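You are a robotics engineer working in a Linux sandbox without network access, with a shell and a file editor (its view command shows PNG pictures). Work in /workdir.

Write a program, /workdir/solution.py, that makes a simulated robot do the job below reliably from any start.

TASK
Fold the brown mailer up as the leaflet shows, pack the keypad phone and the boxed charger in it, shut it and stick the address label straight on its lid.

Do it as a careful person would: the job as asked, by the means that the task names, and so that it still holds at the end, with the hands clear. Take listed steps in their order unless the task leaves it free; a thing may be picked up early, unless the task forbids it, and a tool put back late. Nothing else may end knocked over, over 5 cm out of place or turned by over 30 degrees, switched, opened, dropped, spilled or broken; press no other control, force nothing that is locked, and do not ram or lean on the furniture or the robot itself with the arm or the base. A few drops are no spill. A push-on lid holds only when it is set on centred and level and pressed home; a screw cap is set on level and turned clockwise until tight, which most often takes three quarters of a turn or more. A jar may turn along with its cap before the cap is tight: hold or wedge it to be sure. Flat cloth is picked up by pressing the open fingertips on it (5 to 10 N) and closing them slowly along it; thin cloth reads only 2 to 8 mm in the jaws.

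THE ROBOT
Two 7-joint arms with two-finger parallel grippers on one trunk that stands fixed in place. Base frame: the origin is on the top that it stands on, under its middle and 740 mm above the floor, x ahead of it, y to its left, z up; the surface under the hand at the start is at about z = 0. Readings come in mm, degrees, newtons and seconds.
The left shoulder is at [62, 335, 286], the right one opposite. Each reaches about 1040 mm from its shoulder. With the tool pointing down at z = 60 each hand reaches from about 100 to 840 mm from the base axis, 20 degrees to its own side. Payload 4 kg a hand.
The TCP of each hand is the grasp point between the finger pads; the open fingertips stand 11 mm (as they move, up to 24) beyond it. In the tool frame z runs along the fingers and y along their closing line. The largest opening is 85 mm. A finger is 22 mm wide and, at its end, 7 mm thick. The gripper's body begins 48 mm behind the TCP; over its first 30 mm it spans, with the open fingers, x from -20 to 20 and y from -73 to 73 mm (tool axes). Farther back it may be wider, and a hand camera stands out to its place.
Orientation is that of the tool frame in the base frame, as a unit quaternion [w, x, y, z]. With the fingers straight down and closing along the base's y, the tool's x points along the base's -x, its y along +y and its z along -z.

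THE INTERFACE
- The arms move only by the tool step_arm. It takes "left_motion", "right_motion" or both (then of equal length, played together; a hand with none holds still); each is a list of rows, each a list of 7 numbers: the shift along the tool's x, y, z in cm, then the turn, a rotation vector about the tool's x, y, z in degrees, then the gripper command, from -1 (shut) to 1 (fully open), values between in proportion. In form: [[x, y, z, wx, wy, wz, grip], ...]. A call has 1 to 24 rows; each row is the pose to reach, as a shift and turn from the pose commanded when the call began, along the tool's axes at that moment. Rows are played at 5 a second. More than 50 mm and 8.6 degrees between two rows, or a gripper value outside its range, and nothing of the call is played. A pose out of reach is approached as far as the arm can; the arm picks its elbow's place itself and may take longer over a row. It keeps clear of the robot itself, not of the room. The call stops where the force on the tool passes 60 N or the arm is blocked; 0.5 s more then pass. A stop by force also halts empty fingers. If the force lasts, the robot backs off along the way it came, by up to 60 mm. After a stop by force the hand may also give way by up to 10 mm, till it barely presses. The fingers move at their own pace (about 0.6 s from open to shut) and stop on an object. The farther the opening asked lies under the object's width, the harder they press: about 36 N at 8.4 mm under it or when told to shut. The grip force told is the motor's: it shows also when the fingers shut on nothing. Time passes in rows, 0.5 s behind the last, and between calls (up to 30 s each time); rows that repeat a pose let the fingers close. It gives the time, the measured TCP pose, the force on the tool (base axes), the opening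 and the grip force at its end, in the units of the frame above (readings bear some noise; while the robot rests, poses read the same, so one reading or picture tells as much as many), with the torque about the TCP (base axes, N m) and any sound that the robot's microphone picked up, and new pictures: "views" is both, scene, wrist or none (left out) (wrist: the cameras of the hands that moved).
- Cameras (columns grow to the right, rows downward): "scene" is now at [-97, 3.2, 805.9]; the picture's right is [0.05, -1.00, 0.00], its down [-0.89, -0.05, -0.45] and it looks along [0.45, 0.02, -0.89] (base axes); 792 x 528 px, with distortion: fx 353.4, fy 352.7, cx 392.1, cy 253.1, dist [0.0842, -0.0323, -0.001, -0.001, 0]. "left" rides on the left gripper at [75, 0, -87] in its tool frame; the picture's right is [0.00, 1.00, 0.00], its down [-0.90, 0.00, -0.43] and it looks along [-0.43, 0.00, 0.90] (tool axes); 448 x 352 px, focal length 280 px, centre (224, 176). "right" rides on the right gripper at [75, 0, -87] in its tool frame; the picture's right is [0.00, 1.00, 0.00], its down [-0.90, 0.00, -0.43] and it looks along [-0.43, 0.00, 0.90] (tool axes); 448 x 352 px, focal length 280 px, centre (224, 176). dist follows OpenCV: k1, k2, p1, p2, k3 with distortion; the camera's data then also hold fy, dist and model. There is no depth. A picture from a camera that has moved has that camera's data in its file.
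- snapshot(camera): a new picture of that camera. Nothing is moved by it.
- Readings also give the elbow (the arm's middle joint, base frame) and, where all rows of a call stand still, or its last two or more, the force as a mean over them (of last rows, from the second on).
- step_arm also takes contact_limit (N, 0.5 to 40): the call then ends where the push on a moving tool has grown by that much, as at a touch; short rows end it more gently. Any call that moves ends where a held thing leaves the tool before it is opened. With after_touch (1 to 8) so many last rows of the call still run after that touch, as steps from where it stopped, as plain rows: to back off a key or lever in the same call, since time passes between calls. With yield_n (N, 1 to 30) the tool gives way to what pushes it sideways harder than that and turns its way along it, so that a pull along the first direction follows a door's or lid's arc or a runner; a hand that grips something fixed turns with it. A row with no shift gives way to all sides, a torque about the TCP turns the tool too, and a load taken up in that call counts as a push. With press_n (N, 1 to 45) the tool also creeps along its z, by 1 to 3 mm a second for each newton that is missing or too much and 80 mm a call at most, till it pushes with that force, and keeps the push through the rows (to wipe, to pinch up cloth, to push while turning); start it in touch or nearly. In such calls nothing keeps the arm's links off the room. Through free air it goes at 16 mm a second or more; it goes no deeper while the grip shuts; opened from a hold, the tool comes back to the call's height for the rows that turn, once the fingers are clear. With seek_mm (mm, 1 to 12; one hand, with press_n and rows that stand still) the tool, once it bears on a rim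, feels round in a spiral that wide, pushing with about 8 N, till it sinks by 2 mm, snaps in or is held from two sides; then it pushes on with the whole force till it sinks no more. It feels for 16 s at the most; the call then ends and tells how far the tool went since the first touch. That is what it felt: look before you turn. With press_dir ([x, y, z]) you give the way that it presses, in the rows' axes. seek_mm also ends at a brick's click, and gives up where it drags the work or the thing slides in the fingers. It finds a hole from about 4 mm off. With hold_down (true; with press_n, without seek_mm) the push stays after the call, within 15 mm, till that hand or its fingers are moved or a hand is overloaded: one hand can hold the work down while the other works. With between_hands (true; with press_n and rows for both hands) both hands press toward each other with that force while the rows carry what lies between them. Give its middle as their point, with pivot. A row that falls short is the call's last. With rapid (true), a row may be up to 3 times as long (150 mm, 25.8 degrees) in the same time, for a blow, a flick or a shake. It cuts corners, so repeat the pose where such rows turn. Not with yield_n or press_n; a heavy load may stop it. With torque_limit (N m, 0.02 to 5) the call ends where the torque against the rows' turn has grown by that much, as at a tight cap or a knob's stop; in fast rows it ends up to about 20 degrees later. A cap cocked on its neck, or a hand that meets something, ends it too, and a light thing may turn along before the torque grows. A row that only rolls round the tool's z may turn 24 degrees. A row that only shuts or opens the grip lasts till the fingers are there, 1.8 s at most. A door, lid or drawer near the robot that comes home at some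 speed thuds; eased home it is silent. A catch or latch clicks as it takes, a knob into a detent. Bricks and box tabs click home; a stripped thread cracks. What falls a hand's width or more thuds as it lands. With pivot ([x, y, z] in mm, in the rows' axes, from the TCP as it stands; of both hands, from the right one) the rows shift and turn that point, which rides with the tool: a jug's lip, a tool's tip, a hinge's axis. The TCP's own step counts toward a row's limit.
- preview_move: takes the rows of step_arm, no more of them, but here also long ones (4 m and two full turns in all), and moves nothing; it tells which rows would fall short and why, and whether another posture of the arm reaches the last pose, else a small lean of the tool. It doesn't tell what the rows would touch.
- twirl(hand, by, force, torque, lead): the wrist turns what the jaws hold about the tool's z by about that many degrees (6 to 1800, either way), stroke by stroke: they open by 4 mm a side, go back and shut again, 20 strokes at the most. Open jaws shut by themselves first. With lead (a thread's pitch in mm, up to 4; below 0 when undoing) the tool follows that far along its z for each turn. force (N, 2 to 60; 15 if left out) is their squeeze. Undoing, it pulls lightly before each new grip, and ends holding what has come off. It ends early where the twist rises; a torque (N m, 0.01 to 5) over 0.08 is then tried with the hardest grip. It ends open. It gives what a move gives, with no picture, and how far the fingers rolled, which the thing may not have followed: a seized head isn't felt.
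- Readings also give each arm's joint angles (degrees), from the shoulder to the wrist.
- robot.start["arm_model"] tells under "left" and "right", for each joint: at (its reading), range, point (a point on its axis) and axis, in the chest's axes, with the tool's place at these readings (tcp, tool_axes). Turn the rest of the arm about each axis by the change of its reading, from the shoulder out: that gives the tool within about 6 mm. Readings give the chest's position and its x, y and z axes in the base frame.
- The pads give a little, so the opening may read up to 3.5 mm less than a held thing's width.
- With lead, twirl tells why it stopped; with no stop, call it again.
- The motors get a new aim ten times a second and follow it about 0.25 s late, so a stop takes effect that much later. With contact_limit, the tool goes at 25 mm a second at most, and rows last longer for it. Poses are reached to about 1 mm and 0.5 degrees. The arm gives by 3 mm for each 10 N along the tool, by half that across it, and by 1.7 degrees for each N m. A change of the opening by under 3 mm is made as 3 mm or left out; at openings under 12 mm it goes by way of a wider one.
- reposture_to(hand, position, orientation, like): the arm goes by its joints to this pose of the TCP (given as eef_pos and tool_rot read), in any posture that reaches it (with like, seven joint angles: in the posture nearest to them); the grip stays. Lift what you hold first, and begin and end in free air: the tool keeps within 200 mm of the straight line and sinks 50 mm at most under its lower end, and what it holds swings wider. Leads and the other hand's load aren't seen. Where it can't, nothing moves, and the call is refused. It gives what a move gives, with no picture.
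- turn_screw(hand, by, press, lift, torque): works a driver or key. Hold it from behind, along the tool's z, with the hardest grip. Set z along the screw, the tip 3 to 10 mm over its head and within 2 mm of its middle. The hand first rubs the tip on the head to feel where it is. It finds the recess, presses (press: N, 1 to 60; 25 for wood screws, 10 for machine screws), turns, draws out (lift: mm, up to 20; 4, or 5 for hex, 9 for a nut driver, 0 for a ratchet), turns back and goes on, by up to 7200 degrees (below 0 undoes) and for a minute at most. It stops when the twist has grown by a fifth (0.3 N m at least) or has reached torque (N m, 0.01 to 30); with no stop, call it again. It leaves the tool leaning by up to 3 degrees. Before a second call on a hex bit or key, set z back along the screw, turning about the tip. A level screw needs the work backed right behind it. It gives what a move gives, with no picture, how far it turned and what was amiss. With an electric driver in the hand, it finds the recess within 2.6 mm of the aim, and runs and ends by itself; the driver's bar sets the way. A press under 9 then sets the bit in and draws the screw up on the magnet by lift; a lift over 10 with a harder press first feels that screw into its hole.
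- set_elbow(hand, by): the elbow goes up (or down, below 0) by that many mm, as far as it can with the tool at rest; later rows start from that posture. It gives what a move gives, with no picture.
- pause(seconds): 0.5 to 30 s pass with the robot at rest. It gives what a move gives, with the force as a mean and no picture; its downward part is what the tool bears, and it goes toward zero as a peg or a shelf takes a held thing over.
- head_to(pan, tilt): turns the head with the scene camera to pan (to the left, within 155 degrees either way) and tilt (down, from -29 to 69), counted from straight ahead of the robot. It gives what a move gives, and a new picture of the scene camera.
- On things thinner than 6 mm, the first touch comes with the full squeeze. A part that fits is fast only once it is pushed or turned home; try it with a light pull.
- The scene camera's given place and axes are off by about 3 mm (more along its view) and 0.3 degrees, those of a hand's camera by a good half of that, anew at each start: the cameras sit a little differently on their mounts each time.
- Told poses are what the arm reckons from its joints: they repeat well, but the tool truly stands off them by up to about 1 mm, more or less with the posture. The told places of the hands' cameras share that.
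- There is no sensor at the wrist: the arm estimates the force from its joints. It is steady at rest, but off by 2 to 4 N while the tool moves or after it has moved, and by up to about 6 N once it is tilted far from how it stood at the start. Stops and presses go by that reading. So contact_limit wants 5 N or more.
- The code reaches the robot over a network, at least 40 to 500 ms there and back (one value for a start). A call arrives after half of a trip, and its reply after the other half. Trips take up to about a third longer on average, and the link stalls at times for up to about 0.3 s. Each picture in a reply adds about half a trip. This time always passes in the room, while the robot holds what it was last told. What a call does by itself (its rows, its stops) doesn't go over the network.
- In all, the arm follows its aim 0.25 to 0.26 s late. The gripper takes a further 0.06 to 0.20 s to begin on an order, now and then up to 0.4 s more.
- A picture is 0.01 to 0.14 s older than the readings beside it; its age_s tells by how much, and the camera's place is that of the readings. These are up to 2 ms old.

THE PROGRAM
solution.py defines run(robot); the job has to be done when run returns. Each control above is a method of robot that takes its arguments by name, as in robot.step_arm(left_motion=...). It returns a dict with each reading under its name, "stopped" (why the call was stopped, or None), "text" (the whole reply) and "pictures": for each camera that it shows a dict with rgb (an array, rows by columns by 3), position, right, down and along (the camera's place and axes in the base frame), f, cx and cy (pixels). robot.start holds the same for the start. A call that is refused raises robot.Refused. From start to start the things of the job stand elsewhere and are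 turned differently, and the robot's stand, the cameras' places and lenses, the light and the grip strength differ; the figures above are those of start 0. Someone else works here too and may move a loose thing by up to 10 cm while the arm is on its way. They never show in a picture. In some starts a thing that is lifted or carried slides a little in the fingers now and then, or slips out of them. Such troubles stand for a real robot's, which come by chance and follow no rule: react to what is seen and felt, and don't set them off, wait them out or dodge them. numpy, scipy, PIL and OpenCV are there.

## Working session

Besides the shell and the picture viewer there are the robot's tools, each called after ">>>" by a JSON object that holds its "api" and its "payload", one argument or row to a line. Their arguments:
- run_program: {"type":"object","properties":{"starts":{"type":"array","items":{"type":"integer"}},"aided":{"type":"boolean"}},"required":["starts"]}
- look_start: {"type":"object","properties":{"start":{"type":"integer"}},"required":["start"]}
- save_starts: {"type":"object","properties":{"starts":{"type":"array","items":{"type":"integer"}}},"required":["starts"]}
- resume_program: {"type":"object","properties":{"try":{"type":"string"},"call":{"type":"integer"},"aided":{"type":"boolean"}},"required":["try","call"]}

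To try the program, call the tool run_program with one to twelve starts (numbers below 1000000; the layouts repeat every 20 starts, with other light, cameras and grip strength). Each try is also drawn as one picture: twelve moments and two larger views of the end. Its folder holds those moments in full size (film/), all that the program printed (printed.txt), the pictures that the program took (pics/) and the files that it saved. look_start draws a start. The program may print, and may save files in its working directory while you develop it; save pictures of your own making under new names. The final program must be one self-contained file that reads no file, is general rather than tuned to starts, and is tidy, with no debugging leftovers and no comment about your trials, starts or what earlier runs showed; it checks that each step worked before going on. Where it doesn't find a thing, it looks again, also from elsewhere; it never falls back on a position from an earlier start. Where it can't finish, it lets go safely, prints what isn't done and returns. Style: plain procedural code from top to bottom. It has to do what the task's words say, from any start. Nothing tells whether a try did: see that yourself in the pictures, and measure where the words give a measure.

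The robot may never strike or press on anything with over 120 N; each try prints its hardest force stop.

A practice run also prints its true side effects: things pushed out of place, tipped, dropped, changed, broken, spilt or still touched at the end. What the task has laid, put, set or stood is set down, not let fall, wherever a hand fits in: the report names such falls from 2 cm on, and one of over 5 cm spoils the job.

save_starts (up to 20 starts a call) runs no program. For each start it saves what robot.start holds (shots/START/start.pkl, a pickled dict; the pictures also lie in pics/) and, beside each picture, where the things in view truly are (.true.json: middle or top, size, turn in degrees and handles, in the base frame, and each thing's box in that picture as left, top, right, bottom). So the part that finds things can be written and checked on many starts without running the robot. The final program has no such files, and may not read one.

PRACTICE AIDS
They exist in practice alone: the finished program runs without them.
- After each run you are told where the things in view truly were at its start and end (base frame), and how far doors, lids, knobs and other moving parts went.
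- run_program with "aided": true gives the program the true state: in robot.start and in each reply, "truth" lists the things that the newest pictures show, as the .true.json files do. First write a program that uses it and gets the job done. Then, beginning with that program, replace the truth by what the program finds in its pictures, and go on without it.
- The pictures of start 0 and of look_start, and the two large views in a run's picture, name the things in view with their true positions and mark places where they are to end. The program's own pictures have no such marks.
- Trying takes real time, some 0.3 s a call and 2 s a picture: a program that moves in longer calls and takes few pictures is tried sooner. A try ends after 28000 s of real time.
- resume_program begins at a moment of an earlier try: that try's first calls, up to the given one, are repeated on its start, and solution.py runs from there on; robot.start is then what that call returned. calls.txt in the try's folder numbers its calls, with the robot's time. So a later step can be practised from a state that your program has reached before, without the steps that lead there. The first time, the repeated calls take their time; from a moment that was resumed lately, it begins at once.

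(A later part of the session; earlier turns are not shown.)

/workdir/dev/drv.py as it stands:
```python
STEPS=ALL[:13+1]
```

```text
truly, at the start (base frame, mm): brown mailer middle [214.0, 145.0, 2.0], turned -125.0 degrees; keypad phone middle [553.0, 226.0, 8.0], turned -118.0 degrees; brown mailer inside top [218.0, 143.0, 3.0], turned -125.0 degrees; boxed charger middle [470.0, 371.0, 12.0], turned -157.0 degrees; address label middle [132.0, -198.0, 75.0], turned -117.0 degrees; brown mailer tuck flap middle [418.0, 0.0, 2.0], turned to -0.0 degrees (shut 90.0, open 0.0); brown mailer lid middle [352.0, 47.0, 2.0], turned to -0.0 degrees (shut 90.0, open 0.0); brown mailer right lid wing middle [289.0, -43.0, 2.0], turned to 0.0 degrees (shut 90.0, open 0.0); brown mailer back wall middle [284.0, 95.0, 2.0], turned to -0.0 degrees (shut 90.0, open 0.0); brown mailer left lid wing middle [416.0, 136.0, 2.0], turned to 0.0 degrees (shut 90.0, open 0.0); brown mailer right back ear middle [214.0, 0.0, 2.0], turned to 0.0 degrees (shut 90.0, open 0.0); brown mailer left back ear middle [352.0, 193.0, 2.0], turned to 0.0 degrees (shut 90.0, open 0.0); brown mailer right outer wall middle [139.0, 39.0, 2.0], turned to -0.0 degrees (shut 90.0, open 0.0); brown mailer right wall top middle [119.0, 11.0, 2.0], turned to 0.0 degrees (shut 90.0, open 0.0); brown mailer left outer wall middle [290.0, 251.0, 2.0], turned to -0.0 degrees (shut 90.0, open 0.0); brown mailer left inner wall middle [330.0, 307.0, 2.0], turned to 0.0 degrees (shut 90.0, open 0.0)
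truly, at the end (base frame, mm): address label middle [369.0, 50.0, 65.0], turned -89.0 degrees; brown mailer right wall top middle [367.0, 140.0, 65.0], turned to 90.0 degrees (shut 90.0, open 0.0); brown mailer right lid wing middle [367.0, 130.0, 40.0], turned to 93.9 degrees (shut 90.0, open 0.0); brown mailer right outer wall middle [367.0, 143.0, 33.0], turned to 89.6 degrees (shut 90.0, open 0.0); brown mailer right inner wall middle [367.0, 136.0, 34.0], turned to 89.3 degrees (shut 90.0, open 0.0); brown mailer left wall top middle [371.0, -51.0, 65.0], turned to 84.2 degrees (shut 90.0, open 0.0); brown mailer lid middle [369.0, 45.0, 63.0], turned to 90.7 degrees (shut 90.0, open 0.0); label feeder middle [165.0, -215.0, 38.0], turned -117.0 degrees; brown mailer left outer wall middle [371.0, -54.0, 33.0], turned to 89.6 degrees (shut 90.0, open 0.0); brown mailer left lid wing middle [370.0, -40.0, 40.0], turned to 95.6 degrees (shut 90.0, open 0.0); brown mailer left inner wall middle [370.0, -47.0, 34.0], turned to 95.1 degrees (shut 90.0, open 0.0); brown mailer tuck flap middle [420.0, 46.0, 33.0], turned to 88.9 degrees (shut 90.0, open 0.0); brown mailer front wall middle [423.0, 46.0, 33.0], turned to 89.2 degrees (shut 90.0, open 0.0); brown mailer back wall middle [316.0, 44.0, 33.0], turned to 91.2 degrees (shut 90.0, open 0.0); leaflet middle [746.0, 123.0, 133.0], turned -135.0 degrees
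truly, parts that move: brown mailer tuck flap turns from 90 (shut) to 0 (open) degrees: -0 at the start, -0 to 141 on the way, 88.9 at the end; brown mailer lid turns from 90 (shut) to 0 (open) degrees: -0 at the start, -52.4 to 91.5 on the way, 90.7 at the end; brown mailer right lid wing turns from 90 (shut) to 0 (open) degrees: 0 at the start, -0.9 to 167.8 on the way, 93.9 at the end; brown mailer back wall turns from 90 (shut) to 0 (open) degrees: -0 at the start, -0 to 154.5 on the way, 91.2 at the end; brown mailer left lid wing turns from 90 (shut) to 0 (open) degrees: 0 at the start, 0 to 166.5 on the way, 95.6 at the end; brown mailer right back ear turns from 90 (shut) to 0 (open) degrees: 0 at the start, -52.7 to 163.3 on the way, 89.5 at the end; brown mailer left back ear turns from 90 (shut) to 0 (open) degrees: 0 at the start, -26 to 160.7 on the way, 89.5 at the end; brown mailer right outer wall turns from 90 (shut) to 0 (open) degrees: -0 at the start, -0.3 to 90.5 on the way, 89.6 at the end
Trying again: the fingers did not close on the phone
Done.

start 1021: the program ran to its end; ended at 1061 s after 533 calls; force stops 0; side effects: none; picture: runs/068_start1021/film.png
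truly, at the start (base frame, mm): brown mailer middle [349.0, 45.0, 2.0], turned 157.0 degrees; keypad phone middle [338.0, 489.0, 8.0], turned 8.0 degrees; brown mailer inside top [347.0, 42.0, 3.0], turned 157.0 degrees; boxed charger middle [409.0, 345.0, 12.0], turned 83.0 degrees; address label middle [433.0, -237.0, 75.0], turned -90.0 degrees; leaflet middle [641.0, 465.0, 133.0], turned -90.0 degrees; brown mailer back wall middle [315.0, -33.0, 2.0], turned to -0.0 degrees (shut 90.0, open 0.0); brown mailer left outer wall middle [469.0, -6.0, 2.0], turned to -0.0 degrees (shut 90.0, open 0.0); brown mailer left back ear middle [425.0, -79.0, 2.0], turned to 0.0 degrees (shut 90.0, open 0.0); brown mailer front wall middle [382.0, 124.0, 2.0], turned to 0.0 degrees (shut 90.0, open 0.0); brown mailer left wall top middle [501.0, -19.0, 2.0], turned to 0.0 degrees (shut 90.0, open 0.0); brown mailer left front ear middle [491.0, 76.0, 2.0], turned to -0.0 degrees (shut 90.0, open 0.0); brown mailer lid middle [282.0, -111.0, 2.0], turned to -0.0 degrees (shut 90.0, open 0.0); brown mailer left lid wing middle [384.0, -154.0, 2.0], turned to 0.0 degrees (shut 90.0, open 0.0); brown mailer left inner wall middle [532.0, -33.0, 2.0], turned to 0.0 degrees (shut 90.0, open 0.0); brown mailer right back ear middle [207.0, 15.0, 2.0], turned to 0.0 degrees (shut 90.0, open 0.0)
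truly, at the end (base frame, mm): address label middle [354.0, 20.0, 64.0], turned -100.0 degrees; brown mailer right wall top middle [368.0, 106.0, 64.0], turned to 91.4 degrees (shut 90.0, open 0.0); label feeder middle [470.0, -237.0, 38.0], turned -90.0 degrees; brown mailer left wall top middle [333.0, -81.0, 65.0], turned to 88.3 degrees (shut 90.0, open 0.0); brown mailer right outer wall middle [369.0, 109.0, 33.0], turned to 89.6 degrees (shut 90.0, open 0.0); brown mailer right inner wall middle [368.0, 102.0, 33.0], turned to 88.0 degrees (shut 90.0, open 0.0); brown mailer left outer wall middle [333.0, -85.0, 33.0], turned to 89.6 degrees (shut 90.0, open 0.0); brown mailer left lid wing middle [334.0, -71.0, 40.0], turned to 95.3 degrees (shut 90.0, open 0.0); brown mailer left inner wall middle [334.0, -78.0, 34.0], turned to 91.0 degrees (shut 90.0, open 0.0); brown mailer lid middle [351.0, 12.0, 63.0], turned to 90.8 degrees (shut 90.0, open 0.0); brown mailer back wall middle [298.0, 22.0, 33.0], turned to 91.2 degrees (shut 90.0, open 0.0); brown mailer front wall middle [404.0, 2.0, 33.0], turned to 89.2 degrees (shut 90.0, open 0.0); leaflet middle [641.0, 465.0, 133.0], turned -90.0 degrees
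truly, parts that move: brown mailer back wall turns from 90 (shut) to 0 (open) degrees: -0 at the start, -0.1 to 153.4 on the way, 91.2 at the end; brown mailer left outer wall turns from 90 (shut) to 0 (open) degrees: -0 at the start, -0 to 90.4 on the way, 89.6 at the end; brown mailer left back ear turns from 90 (shut) to 0 (open) degrees: 0 at the start, -48.8 to 161.1 on the way, 89.5 at the end; brown mailer front wall turns from 90 (shut) to 0 (open) degrees: 0 at the start, 0 to 138.7 on the way, 89.2 at the end; brown mailer left wall top turns from 90 (shut) to 0 (open) degrees: 0 at the start, 0 to 92.4 on the way, 88.3 at the end; brown mailer left front ear turns from 90 (shut) to 0 (open) degrees: -0 at the start, -7.7 to 160.8 on the way, 89.5 at the end; brown mailer lid turns from 90 (shut) to 0 (open) degrees: -0 at the start, -51.6 to 91.5 on the way, 90.8 at the end; brown mailer left lid wing turns from 90 (shut) to 0 (open) degrees: 0 at the start, 0 to 164.9 on the way, 95.3 at the end
Done.

start 1022: the program ran to its end; ended at 1234 s after 622 calls; force stops 0; side effects: none; picture: runs/068_start1022/film.png
truly, at the start (base frame, mm): brown mailer middle [334.0, 13.0, 2.0], turned -115.0 degrees; keypad phone middle [135.0, 207.0, 8.0], turned -126.0 degrees; brown mailer inside top [337.0, 11.0, 3.0], turned -115.0 degrees; boxed charger middle [273.0, 341.0, 12.0], turned 20.0 degrees; address label middle [438.0, -312.0, 75.0], turned -64.0 degrees; label feeder middle [471.0, -295.0, 38.0], turned -64.0 degrees; brown mailer right lid wing middle [442.0, -158.0, 2.0], turned to 0.0 degrees (shut 90.0, open 0.0); brown mailer tuck flap middle [561.0, -91.0, 2.0], turned to -0.0 degrees (shut 90.0, open 0.0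); brown mailer lid middle [488.0, -57.0, 2.0], turned to -0.0 degrees (shut 90.0, open 0.0); brown mailer right back ear middle [361.0, -130.0, 2.0], turned to 0.0 degrees (shut 90.0, open 0.0); brown mailer back wall middle [411.0, -23.0, 2.0], turned to -0.0 degrees (shut 90.0, open 0.0); brown mailer left lid wing middle [534.0, 43.0, 2.0], turned to 0.0 degrees (shut 90.0, open 0.0); brown mailer left inner wall middle [416.0, 194.0, 2.0], turned to 0.0 degrees (shut 90.0, open 0.0); brown mailer left wall top middle [402.0, 163.0, 2.0], turned to 0.0 degrees (shut 90.0, open 0.0); brown mailer right outer wall middle [279.0, -105.0, 2.0], turned to -0.0 degrees (shut 90.0, open 0.0); brown mailer left outer wall middle [388.0, 131.0, 2.0], turned to -0.0 degrees (shut 90.0, open 0.0)
truly, at the end (base frame, mm): address label middle [356.0, 12.0, 64.0], turned 81.0 degrees; brown mailer right wall top middle [368.0, 100.0, 65.0], turned to 89.0 degrees (shut 90.0, open 0.0); brown mailer left wall top middle [336.0, -88.0, 65.0], turned to 84.8 degrees (shut 90.0, open 0.0); label feeder middle [471.0, -295.0, 38.0], turned -63.0 degrees; brown mailer right outer wall middle [369.0, 103.0, 33.0], turned to 89.6 degrees (shut 90.0, open 0.0); brown mailer right inner wall middle [368.0, 96.0, 34.0], turned to 90.3 degrees (shut 90.0, open 0.0); brown mailer left outer wall middle [336.0, -91.0, 33.0], turned to 89.6 degrees (shut 90.0, open 0.0); brown mailer left lid wing middle [337.0, -77.0, 39.0], turned to 95.4 degrees (shut 90.0, open 0.0); brown mailer left inner wall middle [337.0, -84.0, 34.0], turned to 94.5 degrees (shut 90.0, open 0.0); brown mailer lid middle [352.0, 6.0, 62.0], turned to 91.1 degrees (shut 90.0, open 0.0); brown mailer back wall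 middle [300.0, 15.0, 33.0], turned to 91.2 degrees (shut 90.0, open 0.0); brown mailer front wall middle [406.0, -3.0, 33.0], turned to 89.2 degrees (shut 90.0, open 0.0); brown mailer tuck flap middle [403.0, -3.0, 32.0], turned to 88.5 degrees (shut 90.0, open 0.0); leaflet middle [613.0, 396.0, 133.0], turned -93.0 degrees
truly, parts that move: brown mailer right lid wing turns from 90 (shut) to 0 (open) degrees: 0 at the start, -0.7 to 172 on the way, 100.3 at the end; brown mailer tuck flap turns from 90 (shut) to 0 (open) degrees: -0 at the start, -0 to 141 on the way, 88.5 at the end; brown mailer lid turns from 90 (shut) to 0 (open) degrees: -0 at the start, -53 to 91.4 on the way, 91.1 at the end; brown mailer right back ear turns from 90 (shut) to 0 (open) degrees: 0 at the start, -47.2 to 163 on the way, 89.5 at the end; brown mailer back wall turns from 90 (shut) to 0 (open) degrees: -0 at the start, -0.1 to 153 on the way, 91.2 at the end; brown mailer left lid wing turns from 90 (shut) to 0 (open) degrees: 0 at the start, 0 to 164.2 on the way, 95.4 at the end; brown mailer left inner wall turns from 90 (shut) to 0 (open) degrees: 0 at the start, -0.1 to 109.6 on the way, 94.5 at the end; brown mailer left wall top turns from 90 (shut) to 0 (open) degrees: 0 at the start, -0.1 to 87.6 on the way, 84.8 at the end
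Trying again: the charger met something on its way down
Trying again: stopped in row 3 (left hand): the held thing left the tool; the commanded pose is now the measured one
Done.

start 1023: the program ran to its end; ended at 1346 s after 723 calls; force stops 0; side effects: post label is still touched; picture: runs/068_start1023/film.png
truly, at the start (base frame, mm): brown mailer middle [355.0, -53.0, 2.0], turned -69.0 degrees; keypad phone middle [299.0, 298.0, 8.0], turned -37.0 degrees; brown mailer inside top [359.0, -52.0, 3.0], turned -69.0 degrees; boxed charger middle [102.0, 131.0, 12.0], turned -97.0 degrees; address label middle [252.0, -378.0, 75.0], turned -67.0 degrees; brown mailer left lid wing middle [474.0, 111.0, 2.0], turned to 0.0 degrees (shut 90.0, open 0.0); brown mailer left back ear middle [391.0, 88.0, 2.0], turned to 0.0 degrees (shut 90.0, open 0.0); brown mailer lid middle [513.0, 8.0, 2.0], turned to -0.0 degrees (shut 90.0, open 0.0); brown mailer back wall middle [435.0, -22.0, 2.0], turned to -0.0 degrees (shut 90.0, open 0.0); brown mailer left outer wall middle [308.0, 68.0, 2.0], turned to -0.0 degrees (shut 90.0, open 0.0); brown mailer left wall top middle [296.0, 101.0, 2.0], turned to 0.0 degrees (shut 90.0, open 0.0); brown mailer left inner wall middle [283.0, 132.0, 2.0], turned to 0.0 degrees (shut 90.0, open 0.0); brown mailer tuck flap middle [588.0, 37.0, 2.0], turned to -0.0 degrees (shut 90.0, open 0.0); brown mailer right inner wall middle [427.0, -239.0, 2.0], turned to 0.0 degrees (shut 90.0, open 0.0); brown mailer right wall top middle [415.0, -207.0, 2.0], turned to 0.0 degrees (shut 90.0, open 0.0); brown mailer right outer wall middle [402.0, -174.0, 2.0], turned to -0.0 degrees (shut 90.0, open 0.0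)
truly, at the end (base frame, mm): address label middle [434.0, -20.0, 182.0], turned 0.0 degrees; brown mailer right wall top middle [381.0, 18.0, 65.0], turned to 86.0 degrees (shut 90.0, open 0.0); brown mailer lid middle [379.0, -77.0, 63.0], turned to 90.7 degrees (shut 90.0, open 0.0); brown mailer right lid wing middle [380.0, 7.0, 40.0], turned to 97.7 degrees (shut 90.0, open 0.0); brown mailer right inner wall middle [381.0, 14.0, 34.0], turned to 93.3 degrees (shut 90.0, open 0.0); brown mailer right outer wall middle [381.0, 21.0, 33.0], turned to 89.6 degrees (shut 90.0, open 0.0); brown mailer tuck flap middle [431.0, -78.0, 33.0], turned to 88.9 degrees (shut 90.0, open 0.0); brown mailer front wall middle [434.0, -78.0, 33.0], turned to 89.2 degrees (shut 90.0, open 0.0); brown mailer back wall middle [326.0, -76.0, 33.0], turned to 91.2 degrees (shut 90.0, open 0.0); brown mailer left wall top middle [378.0, -172.0, 64.0], turned to 91.2 degrees (shut 90.0, open 0.0); brown mailer left inner wall middle [378.0, -169.0, 33.0], turned to 88.1 degrees (shut 90.0, open 0.0); brown mailer left outer wall middle [378.0, -176.0, 33.0], turned to 89.6 degrees (shut 90.0, open 0.0); leaflet middle [597.0, 358.0, 133.0], turned -89.0 degrees; label feeder middle [290.0, -358.0, 38.0], turned -62.0 degrees
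truly, parts that move: brown mailer left lid wing turns from 90 (shut) to 0 (open) degrees: 0 at the start, 0 to 163.7 on the way, 95.1 at the end; brown mailer left back ear turns from 90 (shut) to 0 (open) degrees: 0 at the start, -43.7 to 157.8 on the way, 89.5 at the end; brown mailer lid turns from 90 (shut) to 0 (open) degrees: -0 at the start, -52.2 to 91.4 on the way, 90.7 at the end; brown mailer back wall turns from 90 (shut) to 0 (open) degrees: -0 at the start, -0 to 152.1 on the way, 91.2 at the end; brown mailer left outer wall turns from 90 (shut) to 0 (open) degrees: -0 at the start, -0 to 90.4 on the way, 89.6 at the end; brown mailer left wall top turns from 90 (shut) to 0 (open) degrees: 0 at the start, 0 to 93.4 on the way, 91.2 at the end; brown mailer left inner wall turns from 90 (shut) to 0 (open) degrees: 0 at the start, 0 to 110.7 on the way, 88.1 at the end; brown mailer tuck flap turns from 90 (shut) to 0 (open) degrees: -0 at the start, -0 to 141.1 on the way, 88.9 at the end
Trying again: the fingers did not close on the phone
Trying again: the feeder did not let go of the label
Trying again: the label was not found
Trying again: the label was not found
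Trying again: the label was not found
Stopped: the label was not found. Not done: laying the label, pressing the label, clearing the hands.
```

```bash
cd /workdir && wc -l dev/p*.py && grep -n "^def " solution.py | awk -F'def ' '{printf "%s%s ", $1, $2}' | cut -c1-7000; cat dev/upto.sh
```

```text
   29 dev/p0_head.py
  206 dev/p1_geom.py
  231 dev/p2_move.py
  355 dev/p3_see.py
  523 dev/p4_fold.py
  252 dev/p5_pack.py
  138 dev/p6_label.py
  100 dev/p7_run.py
 1834 total
27:check(condition, complaint): 34:vec(*values): 38:unit(v): 42:cos_sin(degrees): 46:wrap(degrees, period=360): 50:turn(axis, degrees): 56:yawed(degrees): 60:angle_between(a, b): 64:placed(spot, points): 69:within(spot, points): 74:grid(centre, extent, step): 79:tool(camera, lean_u=0, lean_v=0): 85:reach(width): 90:tips(point, R, width=0, y=0): 95:on(spot, pose): 99:shifted(pose, by): 103:raised(pose, z): 107:opened(pose, width): 111:swung(pose, point, axis, degrees): 117:blend(a, b, t): 122:stacked(poses, axis=0): 136:posture(hand, p, R): 153:pose_of(hand, q): 163:body(hand, pose): 176:solid(spot, planes): 183:block(spot, size): 188:distance(points, solids): 193:walls(mat): 200:furniture(feeder=True): 209:loose(): 214:loose_solids(but=None): 218:clearance(poses, solids, only=None, joints=True): 229:room_at(origins, yaw, outline, stances, solids): 240:call(control, **arguments): 251:pause(seconds): 255:measured(hand): 260:force(hand): 264:width(hand): 268:aim(hand): 273:row(start, pose): 279:elbow_drift(hand): 284:elbow_room(hand, poses): 288:safe_rows(hand, poses, in_air): 297:straighten(hand): 305:move(ways, mm=45, degrees=8, may_stop=False, **options): 336:fly(ways): 340:swing(hand, pose): 349:ceiling(): 355:high(pose): 360:azimuth(pose): 365:rolls_far(a, b): 369:passed(hand, a, b): 376:route(hand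, start, goal, other): 397:cross(hand, way): 408:routes(goals): 421:fly_if_apart(goals): 428:travel(goals): 442:perch(hand, near, busy=()): 452:make_way(hand, poses): 461:rest(): 471:load_balls(): 479:robot_balls(): 494:white_balance(picture): 503:view_of(camera, picture, mask_robot=True): 528:look(*cameras): 532:pixels(view, points): 537:sample(image, at): 542:silhouette(view, parts): 554:edge_gaps(view, tint, shapes, mm): 582:fit(shape, guess, spread, views, tint, ranges=(12, 8, 4, 2.5, 2.5)): 600:prism(corners, low, high): 608:oblong(x0, x1, y0, y1): 612:aim_camera(hand, picture): 621:panels(): 644:mailer(spot, folds): 653:search(marks, views, origins, step, yaws): 669:rim(tint, x0, x1, y0, y1, z, gap, sides=range(4)): 690:find_mat(views): 700:find(name, views, centre, extent, solids=()): 712:convincing(score, found, missed): 716:outlooks(likely): 726:seek(name, likely): 738:brown_vote(views, more, less=None): 752:fitted(views, spot, folds, spread): 759:match(trial): 764:spot_by_colour(views, folds, origins, yaws): 770:fit_near(views, folds, spread): 782:fit_mailer(views, spread=(5, 5, 2)): 800:locate(*hands): 804:confirm(*hands): 812:seek_mailer(likely, turned): 832:box(pose): 837:angle(panel): 841:hand_at(side): 845:half_extent(direction, R): 850:approach(goals): 860:hold_pose(u, v, R, gap=0): 864:hold(hand, u, v, R, newtons=35): 875:let_go(hand): 879:end_grip(name, camera=0): 883:way_off(grip): 889:pinch(hand, grip): 896:release(hand, grip): 902:outline(folds): 909:cheapest_way(tolls, start, goal): 925:plan_slide(goal, points, handle): 943:slide(goal, fingertips): 959:arrange(yaw, stances, other_room=lambda origins, yaw: 99): 981:pusher(hinge, out, degrees, length, overlap, R, opening=0, y=0): 995:on_edge(hinge, out, degrees, radius, R): 1001:peel(hand, hinge, out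, length, R): 1019:scoop(hand, hinge, out, length, R, last, overlap=12, dwell=6): 1029:plan_end(name): 1052:raise_end(name): 1068:raise_first_end(): 1073:raise_second_end(): 1087:raise_lid(): 1111:fold_back_wall(): 1134:front_grip(side, z=28): 1139:tilted_grip(side): 1146:ear_pusher(side, end, degrees, R): 1156:side_view(side): 1160:look_at_side(side): 1167:fold_ear(side, end): 1184:roller(side, rise, bend, lean, opening=0): 1191:astride(side, inner, outer, z, lean=0): 1197:side_folds(side, *angles): 1201:raise_side(side): 1218:nudge_back_wall(side): 1227:doubt_side(side): 1233:straddle(side, *steps, mm=6): 1237:roll_side(side): 1255:lock_side(side): 1280:wing_pusher(side, u, ahead, opening): 1287:fold_wing(side): 1304:bend_lid_back(side): 1316:fold_side(side): 1353:grip_on(name, flip=0, lean=0, play=0): 1360:hover(name, flip, lean): 1366:best_grip(name, hands=("left",), flips=(0, 180), leans=(0,)): 1381:find_loose(name): 1386:pick(name, hand, flip, lean): 1407:still_gripped(): 1412:set_down(hand, way, play): 1422:put(hand, grip): 1429:gap_to(points, origins, yaw, name): 1435:park(name, keep_clear): 1459:make_room(points): 1468:lies_inside(name): 1475:fetch(name): 1483:look_inside(name): 1490:pack_phone(): 1514:pack_charger(): 1531:closer(lid, flap, lean, behind=35, opening=None): 1548:arrange_for_packing(): 1560:tuck_lid(): 1575:doubt_lid(): 1581:shut(): 1604:corner_grip(style, lean, height, rise=0, back=0, deeper=0, opening=0): 1616:scoop_corner(style, lean): 1623:unstick(style, laying, height): 1629:label_picks(): 1643:label_lays(origins, yaw, picks): 1653:look_at_label(views): 1661:peel_label(hand, style, lean): 1681:lowered(spot, height, share=0): 1687:let_down(spot, height): 1698:lay_label(): 1715:press_label(): 1739:wake(robot): 1750:survey(): 1764:withdraw(): 1780:recover():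 1793:give_up(): 1804:attempt(step): 1825:run(robot): 
#!/bin/bash
cd /workdir; echo "STEPS=ALL[:$1+1]" > dev/drv.py; dev/mk.sh dev/drv.py; python -c "import ast;ast.parse(open('solution.py').read())"
```

View /workdir/runs/068_start1017/film.png

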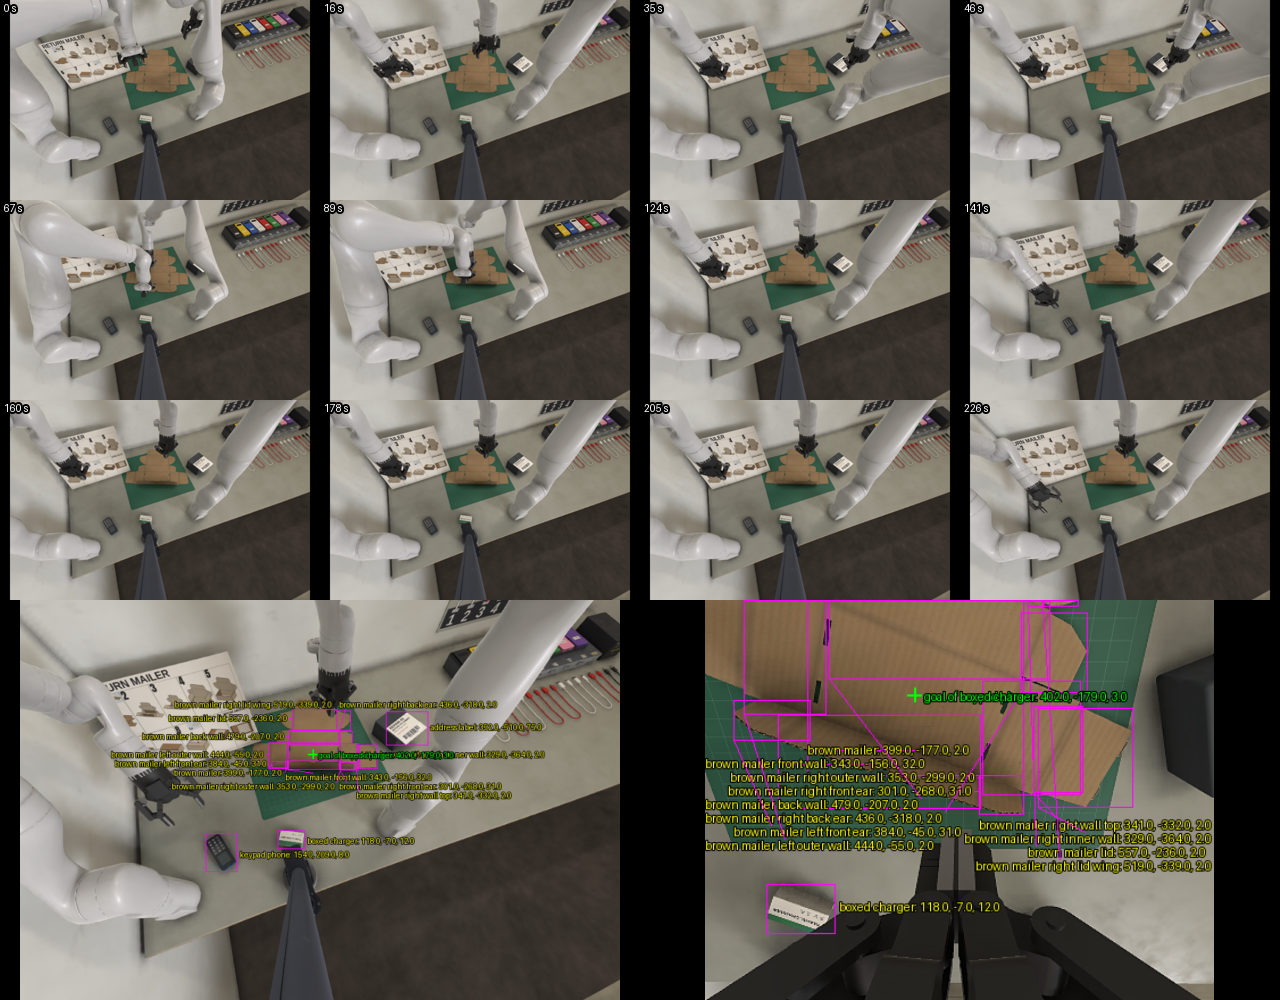

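View /workdir/runs/068_start1023/film.png

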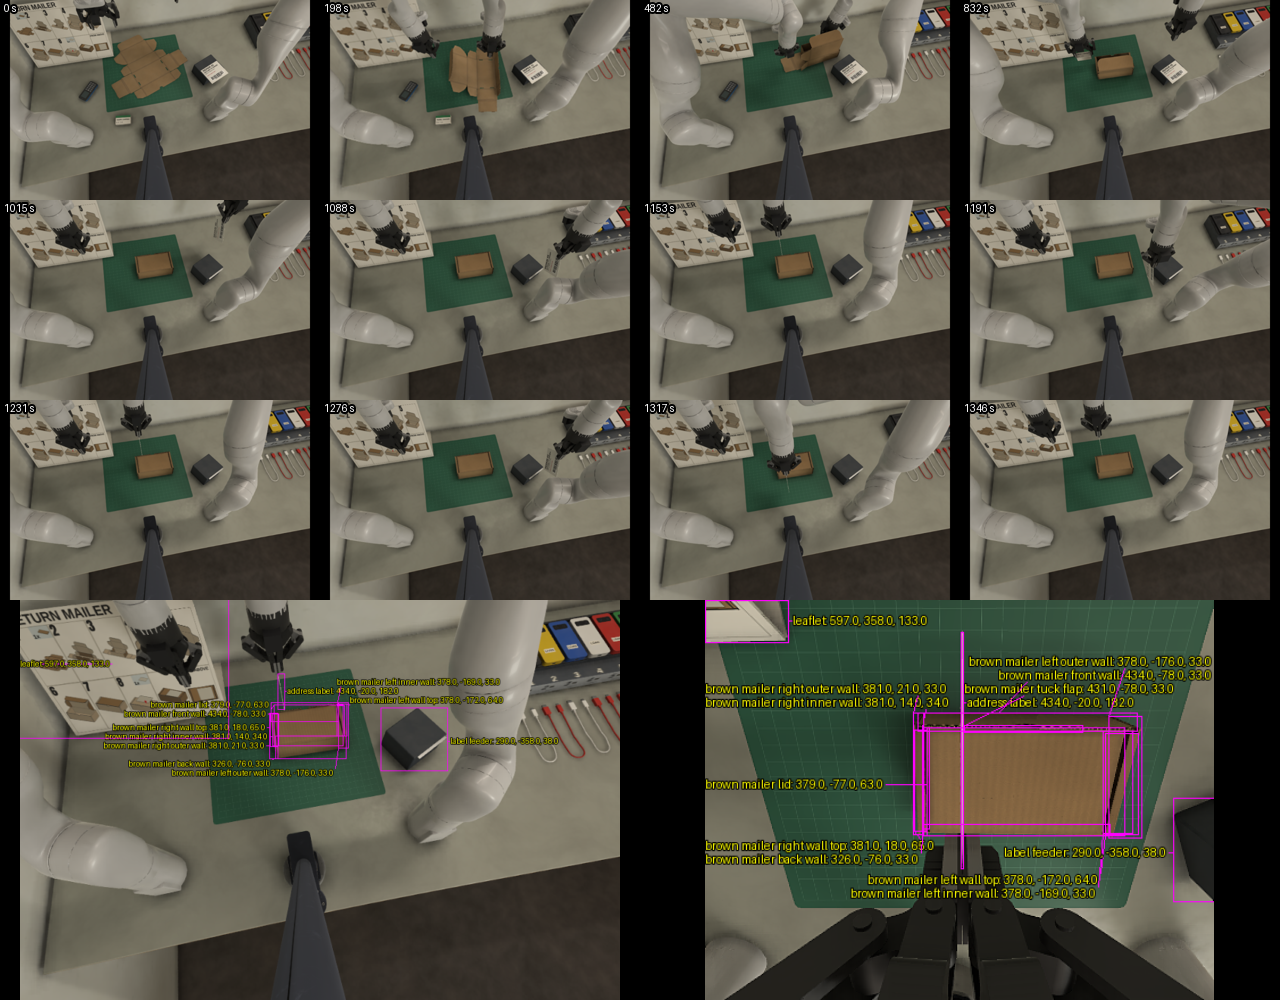

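```bash
cd /workdir && cat dev/p3_see.py
```

```text
# -------------------------------------------------------------------- seeing

def load_balls():
    """Balls (x, y, z, radius), in the tool's frame, that cover what is carried."""
    if state["load"] == "label":
        p, R, _ = corner_grip(state["lay"][1], 0, 0, 90)
        return [(*(vec(x, 46, z) - p) @ R, 27) for x in (-42, -14, 14, 42) for z in (13, 42, 71)]
    return [(x, 0, 22, 33) for x in (-10, 15, 40, 70)] if state["load"] == "phone" else [(0, 0, 16, 48)]


def robot_balls():
    """Balls (x, y, z, radius) that cover the robot as it stands, with its fingers and what they carry."""
    balls = [(-10, 0, z, 42) for z in range(0, 200, 40)]
    for hand, side in HANDS.items():
        (p, R), half = measured(hand), width(hand) / 2
        fingers = [(0, s * (half + out), reach(2 * half) - back, r) for s in (1, -1)
                   for out, back, r in ((3, 6, 14), (4, 20, 15), (8, 35, 17), (17, 50, 21), (24, 66, 24))]
        if state["load"] in (*SIZES, "label") and state["source"][0] == hand:
            fingers += load_balls()
        balls += [(*(p + R @ ball[:3]), ball[3]) for ball in np.r_[fingers, HAND_BALLS[4:] * [1, 1, 1, 1.15]]]
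        joints = [SHOULDER * [1, side, 0], SHOULDER * [1, side, 1], vec(*state["reading"][hand + "_elbow"]), p - R[:, 2] * HAND]
        balls += [(*point, 64) for a, b in zip(joints, joints[1:]) for point in np.linspace(a, b, 9)]
    return np.array(balls)


def white_balance(picture):
    """The colour of grey things in a camera's pictures, as logarithms."""
    colours = np.log(picture["rgb"][picture["rgb"].max(2) > 70] + 4.0)
    colours, grey = colours - colours[:, 1:2], vec(-0.01, 0, -0.1)
    for _ in range(3):
        grey = np.median(colours[np.linalg.norm(colours - grey, axis=1) < 0.16], axis=0)
    return grey


def view_of(camera, picture, mask_robot=True):
    """A picture without distortion, as maps of tints that are NaN where the robot hides the room."""
    f, centre, rgb = picture["f"], vec(picture["cx"], picture["cy"]) - 0.5, picture["rgb"].astype(np.float32)
    lens = [np.array([[f, 0, centre[0]], [0, fy, centre[1]], [0, 0, 1]]) for fy in (picture.get("fy", f), f)]
    rgb, shown = (cv2.GaussianBlur(cv2.undistort(image, lens[0], vec(*picture.get("dist", [0] * 5)), None, lens[1]), (0, 0), 0.7)
                  for image in (rgb, np.ones(rgb.shape[:2], np.float32)))
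    axes = np.array([picture["right"], picture["down"], picture["along"]], float).T
    place = picture["position"] + axes @ state["mount"][camera]
    hidden = shown < 0.9
    if mask_robot:
        rays = np.dstack([*(np.mgrid[:rgb.shape[0], :rgb.shape[1]][::-1, ::2, ::2] - centre[:, None, None]),
                          np.full(hidden[::2, ::2].shape, f)]) @ axes.T
        balls = robot_balls() - [*place, 0]
        tangents = (balls[:, :3] ** 2).sum(1) - balls[:, 3] ** 2
        cones = balls[tangents > 0, :3] / np.sqrt(tangents[tangents > 0, None])
        hidden |= np.kron((rays @ cones.T).max(2) > np.linalg.norm(rays, axis=2), np.ones((2, 2), bool))
    red, green, blue = np.moveaxis(np.log(rgb + 4) - state["grey"][camera], 2, 0)
    tints = {"brown": np.clip((red - blue - 0.26) / 0.24, -0.75, 0.25), "green": (green - red) / 0.4,
             "mat": np.clip((green - red) / 0.2 - 0.8, -0.4, 1.2) * (red - blue < 0.2), "white": blue / 0.3, "dark": -green / 0.5,
             "band": np.minimum((green - red) / 0.4, (green - blue) / 0.27),
             "slate": np.clip((blue - green) / 0.08, -0.5, 1.05) - green / 2.2, "unbrown": np.clip((blue - red) / 0.3, -2, -0.3)}
    return {"place": place, "axes": axes, "f": f, "centre": centre, "camera": camera,
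            **{name: np.where(hidden, np.nan, tint).astype(np.float32) for name, tint in tints.items()}}


def look(*cameras):
    return [view_of(camera, call("snapshot", camera=camera)["pictures"][camera]) for camera in cameras]


def pixels(view, points):
    local = (points - view["place"]) @ view["axes"]
    return view["centre"] + view["f"] * local[..., :2] / np.where(local[..., 2:] > 15, local[..., 2:], np.nan)


def sample(image, at):
    """An image's values at a table of pixels; NaN outside it."""
    return cv2.remap(image, np.nan_to_num(at, nan=-9).astype(np.float32), None, cv2.INTER_LINEAR, borderValue=np.nan)


def silhouette(view, parts):
    """The mask that convex parts cover in a view, and their outlines as pairs of point numbers."""
    mask, edges = np.zeros(view["dark"].shape, np.float32), [np.zeros((0, 2), int)]
    for k, part in enumerate(pixels(view, parts).astype(np.float32)):
        ahead = np.flatnonzero(~np.isnan(part[:, 0]))
        if len(ahead) > 2:
            ring = ahead[cv2.convexHull(part[ahead], returnPoints=False)[:, 0]]
            cv2.fillConvexPoly(mask, np.int32(part[ring] * 16), 1, shift=4)
            edges.append(k * len(part) + np.c_[ring, np.roll(ring, -1)])
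    return mask, np.concatenate(edges)


def edge_gaps(view, tint, shapes, mm):
    """Along the outline of the first shape: how far out the edge of a tint lies (NaN where there is none within
    mm), and how far out the outline of each other shape lies. Both are in mm at the shape's distance."""
    mask, edges = silhouette(view, shapes[0])
    ends = pixels(view, shapes.reshape(len(shapes), -1, 3))[:, edges]
    along = ends[0, :, 1] - ends[0, :, 0]
    lengths = np.hypot(*along.T)
    stations = np.arange(2.5, lengths.sum(), 5)
    edge = np.searchsorted(lengths.cumsum(), stations)
    share = ((lengths.cumsum()[edge] - stations) / lengths[edge])[:, None]
    points, normals = ends[:, edge, 0] * share + ends[:, edge, 1] * (1 - share), along[edge, ::-1] * [1, -1] / lengths[edge, None]
    if not len(edge):
        return np.zeros(0), np.zeros((0, len(shapes) - 1))

    def across(image, steps):
        return sample(image, points[0, :, None] + normals[:, None] * np.asarray(steps)[:, None])

    scale = view["f"] / np.linalg.norm(shapes[0][0].mean(0) - view["place"])
    steps = np.arange(-1 - round(max(3, mm * scale)), 2 + round(max(3, mm * scale)))
    drop = across(view[tint], steps - 1.5) - across(view[tint], steps + 1.5)
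    shown = (across(mask, [1.8, 4]).sum(1) < 0.5) & ~np.isnan(across(view[tint], [-4, 0, 4]).sum(1))
    peaks = (drop[:, 1:-1] >= drop[:, :-2]) & (drop[:, 1:-1] > drop[:, 2:]) & (drop[:, 1:-1] > 0.3)
    best = np.where(peaks, np.minimum(drop[:, 1:-1], 0.9) * (1 - 0.6 * abs(steps[1:-1]) / steps[-1]), 0).argmax(1)
    a, b, c = (drop[np.arange(len(best)), best + i] for i in range(3))
    gaps = np.where(peaks.any(1), steps[best + 1] + 0.5 * (c - a) / np.maximum(2 * b - a - c, 1e-6), np.nan)
    return gaps[shown] / scale, ((points[1:] - points[0]) * normals).sum(2).T[shown] / scale


def fit(shape, guess, spread, views, tint, ranges=(12, 8, 4, 2.5, 2.5)):
    """Adjust a shape's values till its outline lies on the edges of a tint. Also tells, for each view, at how
    many points the outline met an edge and at how many it did not."""
    values, prior = vec(*guess), np.diag(vec(*spread) ** -2)
    for mm in ranges:
        shapes = np.array([shape(values + nudge) for nudge in np.eye(len(values) + 1)[:, 1:] / 100])
        normal, pull, matches = prior.copy(), prior @ (guess - values), []
        for view in views:
            gaps, slopes = edge_gaps(view, tint, shapes, mm)
            found = ~np.isnan(gaps + slopes.sum(1))
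            weights = (0.01 if view["camera"] == "scene" else 0.1) / (1 + (1.5 * gaps[found] / mm) ** 2) ** 2
            normal += 1e4 * slopes[found].T * weights @ slopes[found]
            pull += 1e2 * slopes[found].T * weights @ gaps[found]
            matches.append((found.sum(), (~found).sum()))
        values += np.linalg.solve(normal, pull)
    return values, np.array(matches)


def prism(corners, low, high):
    """Points round the foot and the top of a convex polygon; as many for every polygon."""
    ring = np.array([*corners, corners[0]], float)
    stations = np.sort(np.r_[:len(corners), np.linspace(0, len(corners), 26 - len(corners))[1:-1]])
    x, y = (np.interp(stations, range(len(ring)), ring[:, i]) for i in (0, 1))
    return np.concatenate([np.c_[x, y, 0 * x + z] for z in (low, high)])


def oblong(x0, x1, y0, y1):
    return [(x0, y0), (x1, y0), (x1, y1), (x0, y1)]


def aim_camera(hand, picture):
    """Find how a hand's camera sits on its mount, from where it shows the dark faces of the open finger pads."""
    (p, R), half = measured(hand), width(hand) / 2
    face = vec((12.7, -38), (12.7, -4.6), (11.4, -1.8), (8.5, -0.6), (-6.1, -0.6), (-9, -1.8), (-10.3, -4.6), (-10.3, -38))
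    pads = p + np.array([prism(face + [0, reach(2 * half)], y, y)[:, [0, 2, 1]] for y in (half, -half)]) @ R.T
    view = view_of(hand, picture, mask_robot=False)
    state["mount"][hand] = fit(lambda off: pads - view["axes"] @ off, (0, 0, 0), (1.5, 1.5, 2), [view], "dark", (5, 5, 3, 2))[0]


def panels():
    """The blank's panels, each with the panel that it hangs on, its crease (point, way out) and its outline."""
    table = {"base": (None, None, None, oblong(-98.2, 98.2, -54, 54)),
             "front wall": ("base", (0, -54), (0, -1), oblong(-94.8, 94.8, -54, -117)),
             "back wall": ("base", (0, 54), (0, 1), oblong(-94.8, 94.8, 54, 117)),
             "lid": ("back wall", (0, 117), (0, 1), oblong(-87.3, 87.3, 117, 221.4)),
             "flap": ("lid", (0, 221.4), (0, 1), [(82.5, 221.4), (82.5, 262), (77, 273.5), (65, 279),
                                                 (-65, 279), (-77, 273.5), (-82.5, 262), (-82.5, 221.4)])}
    ear = vec((94.8, 57), (144, 57), (144, 98), (120, 113), (94.8, 115))
    wing = vec((87.3, 119), (97, 120), (117, 129), (130, 144), (141, 163), (141, 196), (87.3, 215))
    for side in (1, -1):
        for name, parent, outline in (("front ear", "front wall", ear * [1, -1]), ("back ear", "back wall", ear),
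                                      ("wing", "lid", wing), ("outer", "base", oblong(98.2, 161.3, -55.5, 55.5)),
                                      ("top", ("outer", side), oblong(161.3, 168.2, -55.5, 55.5)),
                                      ("inner", ("top", side), oblong(168.2, 228.5, -51, 51))):
            outline = vec(*outline) * [side, 1]
            table[name, side] = (parent, outline[0], (side, 0), outline)
    return {name: (parent, hinge, out, prism(outline, 0, 3)) for name, (parent, hinge, out, outline) in table.items()}


PANELS = panels()


def mailer(spot, folds):
    """The panels' points with the mailer at a spot and its creases folded by these angles."""
    frames = {"base": (yawed(spot[2]), vec(spot[0], spot[1], 0))}
    for name, (parent, hinge, out, _) in list(PANELS.items())[1:]:
        (R, p), hinge, bend = frames[parent], vec(*hinge, 1.5), turn([out[1], -out[0], 0], folds.get(name, 0))
        frames[name] = R @ bend, p + R @ (hinge - bend @ hinge)
    return np.array([PANELS[name][3] @ R.T + p for name, (R, p) in frames.items()])


def search(marks, views, origins, step, yaws):
    """The best matches for a pattern of marks, each as its score (above 0 where it shows) and its spot.

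    A mark is a tint with a row of points that have it and, mostly, a row of neighbours that have it less."""
    def best(origins, yaw):
        score = 0
        for view, (tint, *rows) in product(views, marks):
            values = [sample(view[tint], pixels(view, origins[:, None] + row @ yawed(yaw).T)) for row in rows]
            score += np.nan_to_num(np.clip(values[0] - values[1] - 0.5, -1, 0.5) if rows[1:] else values[0]).mean(1)
        return score.max() / len(marks), (*origins[score.argmax(), :2], yaw)

    leads = sorted(best(origins, yaw) for yaw in yaws)[-10:]
    return sorted((max(best(grid(spot, (step, step), step / 3), spot[2] + yaws.step * share)
                       for share in (-0.4, -0.2, 0, 0.2, 0.4)) for _, spot in leads), reverse=True)


def rim(tint, x0, x1, y0, y1, z, gap, sides=range(4)):
    """The mark for the sides of an oblong that has a tint."""
    rows = [vec(*oblong(x0 + g, x1 - g, y0 + g, y1 - g)) for g in (gap, -gap)]
    return (tint, *(np.array([(*(row[i] + (row[(i + 1) % 4] - row[i]) * t), z) for i in sides for t in (0.2, 0.4, 0.6, 0.8)])
                    for row in rows))


PHONE = [(56, 16), (49, 23.5), (-49, 23.5), (-56, 16), (-56, -16), (-49, -23.5), (49, -23.5), (56, -16)]
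FEEDER_TOP, LID_TOP = 75, 64
LOOKS = {"label": ("white", prism(oblong(-55, 55, -46, 46), FEEDER_TOP, FEEDER_TOP), 6, range(0, 360, 8)),
         "stuck label": ("white", prism(oblong(-55, 55, -46, 46), LID_TOP, LID_TOP), 6, range(0, 180, 6)),
         "phone": ("slate", prism(PHONE, 3, 16), 8, range(0, 180, 10)),
         "packed phone": ("unbrown", prism(PHONE, 6, 19), 6, range(0, 180, 10)),
         "charger": ("white", prism(oblong(-37, 37, -22, 10.5), 24, 24), 6, range(0, 360, 10))}
MARKS = {"label": [rim("white", -55, 55, -46, 46, FEEDER_TOP, 5), rim("dark", -60, 60, 46, 96, FEEDER_TOP, 9)],
         "stuck label": [rim("white", -55, 55, -46, 46, LID_TOP, 4)],
         "phone": [rim("slate", -58, 58, -26, 26, 12, 10), rim("slate", -56.5, 56.5, -24, 24, 12, 3.5)],
         "packed phone": [rim("unbrown", -56.5, 56.5, -24, 24, 15, 5)],
         "charger": [rim("white", -37, 37, -22, 10.5, 24, 6), rim("band", -37, 37, 10.5, 22, 24, 5.5, [0])]}


def find_mat(views):
    """The spots that the nearly square mat may have, given that the table faces the robot."""
    marks = [rim("green", -227, 227, -227, 227, 0, 22), ("mat", grid((0, 0), (207, 207), 46))]
    score, spot = search(marks, views, grid((400, 0), (160, 320), 18), 18, range(0, 90, 4))[0]
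    check(score > 0.2, "the mat was not found")
    corners = prism(oblong(-220, 220, -234, 234), 0, 0)
    return [tuple(fit(lambda v: placed(v, corners)[None], (*spot[:2], yaw), (20, 20, 20), views, "green", (24, 16, 10, 6, 4))[0])
            for yaw in wrap(spot[2] + 90 * np.arange(4)) if abs(yaw) < 65]


def find(name, views, centre, extent, solids=()):
    """The spot of a thing within an extent round a centre and outside some solids, or None."""
    tint, points, step, yaws = LOOKS[name]
    origins, sightings = grid(centre, extent, step), []
    for score, spot in search(MARKS[name], views, origins[distance(origins, solids) > 0], step, yaws):
        for _ in range(2):
            spot, matches = fit(lambda v: placed(v, points)[None], spot, (20, 20, 20), views, tint, (9, 6, 4, 2.5))
        found, missed = matches.sum(0)
        sightings.append((convincing(score, found, missed), (found - 3 * missed) * (1 + score), tuple(spot)))
    return max(sightings)[2] if max(sightings)[0] else None


def convincing(score, found, missed):
    return score > 0.05 and found > max(3 * missed, 20, 6 / score)


def outlooks(likely):
    """Pictures from where the hands are, then from one place after another, the nearest to a likely spot first."""
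    yield look(*HANDS, "scene")
    for place in sorted(grid((330, 80), (110, 500), 200)[:, :2], key=lambda place: np.linalg.norm(place - likely[:2]))[:8]:
        hand = "left" if place[1] > 0 else "right"
        make_way(hand, [(vec(*place, 255), tool(0), 0)])
        travel({hand: perch(hand, place)})
        yield look(*HANDS, "scene")


def seek(name, likely):
    for views in outlooks(likely):
        spot = find(name, views, (340, 0.6 * likely[1]), (300, 520), furniture(feeder=name != "label"))
        if spot:
            state[name] = spot
            return
    raise Trouble(f"the {name} was not found")


CONTENTS = prism(oblong(-60, 60, -45, 45), 3, LID_TOP)


def brown_vote(views, more, less=None):
    """How far, from -1 to 1, the brown in the pictures bears out one shape against another or against none."""
    votes = []
    for view in views:
        mask = silhouette(view, more)[0]
        weights = 2 * mask - cv2.dilate(mask, np.ones((15, 15))) if less is None else mask - silhouette(view, less)[0]
        if less is None and len(state["locked"]) == 2:
            weights *= 1 - silhouette(view, placed(state["box"], CONTENTS)[None])[0]
        counted = cv2.morphologyEx(np.uint8(weights != 0), cv2.MORPH_OPEN, np.ones((3, 3))) > 0
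        votes.append((weights * np.sign(view["brown"] + 0.25))[counted])
    votes = np.concatenate(votes)
    return np.nansum(votes) / max(300, np.count_nonzero(~np.isnan(votes)))


def fitted(views, spot, folds, spread):
    """The spot and folds of the mailer that best fit near these, after the numbers of edge points found and missed."""
    values, matches = fit(lambda v: mailer(v[:3], dict(zip(folds, v[3:]))), (*spot, *folds.values()),
                          (*spread, *[5] * len(folds)), views, "brown")
    return *matches.sum(0), tuple(values[:3]), dict(zip(folds, values[3:]))


def match(trial):
    """The share of a fitted outline that lies on edges."""
    return trial[0] / (1 + trial[0] + trial[1])


def spot_by_colour(views, folds, origins, yaws):
    parts = [part for name, part in zip(PANELS, mailer((0, 0, 0), folds)) if name[0] != "top"]
    return search([("brown", np.concatenate([0.35 * part.mean(0) + 0.65 * part[:24:4] for part in parts]))],
                  views, origins, 12, yaws)[0][1]


def fit_near(views, folds, spread):
    """Fit the mailer where it was and, unless that matches well, also where it may have been shifted to."""
    x, y, yaw = state["box"]
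    stayed, shifts = fitted(views, state["box"], folds, spread), []
    if stayed[1] > stayed[0] / 8:
        starts = [(*placed(state["box"], shift)[:2], yaw) for shift in ((20, 0, 0), (-20, 0, 0), (0, 20, 0), (0, -20, 0))]
        starts.append(spot_by_colour(views, folds, grid((x, y), (108, 108), 12), range(round(yaw) - 18, round(yaw) + 19, 6)))
        shifts = [fitted(views, start, folds, (20, 20, 10)) for start in starts]
    return max([stayed] + [shift for shift in shifts if np.linalg.norm(vec(*shift[2]) - stayed[2]) > 7],
               key=lambda trial: match(trial) + 0.08 * (trial is stayed))


def fit_mailer(views, spread=(5, 5, 2)):
    """Bring the mailer's spot and the angles of its creases up to date.

    The pending list holds the ways in which the last fold may have come out, with the hoped-for way last."""
    outcomes = [{**state["folds"], **outcome} for outcome in [{}, *state["pending"]]]
    trials = [fit_near(views, folds, spread) for folds in outcomes]
    shapes = [mailer(max(trials, key=match)[2], folds) for folds in outcomes]
    best = 0
    for k in range(1, len(shapes)):
        if brown_vote(views, shapes[k], shapes[best]) > 0.1:
            best = k
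    found, missed, spot, angles = trials[best]
    parts, scene = mailer(spot, angles), views[-1]
    check(found > max(30, 1.2 * missed) and brown_vote(views, parts) > 0.5, "the mailer is not where it was")
    state.update(box=spot, folds=angles, pending=state["pending"] if best < len(shapes) - 1 else [])
    state["mount"]["scene"] += fit(lambda off: parts - scene["axes"] @ off, (0, 0, 0), (8, 8, 8), [scene], "brown")[0]


def locate(*hands):
    fit_mailer(look(*hands, "scene"))


def confirm(*hands):
    """Make sure that new pictures bear out the fold just made, and give them."""
    views = look(*hands, "scene")
    fit_mailer(views)
    check(not state["pending"], "the fold did not set")
    return views


def seek_mailer(likely, turned):
    """Find the mailer as it is folded, turned by so much at most from a likely spot. Gives the pictures that show it."""
    yaws = range(round(likely[2]) - turned, round(likely[2]) + turned, 6)
    for views in outlooks(likely):
        state["box"] = spot_by_colour(views, state["folds"], grid((350, 30), (252, 468), 12), yaws)
        with suppress(Trouble):
            fit_mailer(views, (20, 20, 10))
            return views
        state["box"] = likely
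    raise Trouble("the mailer was not found")
```

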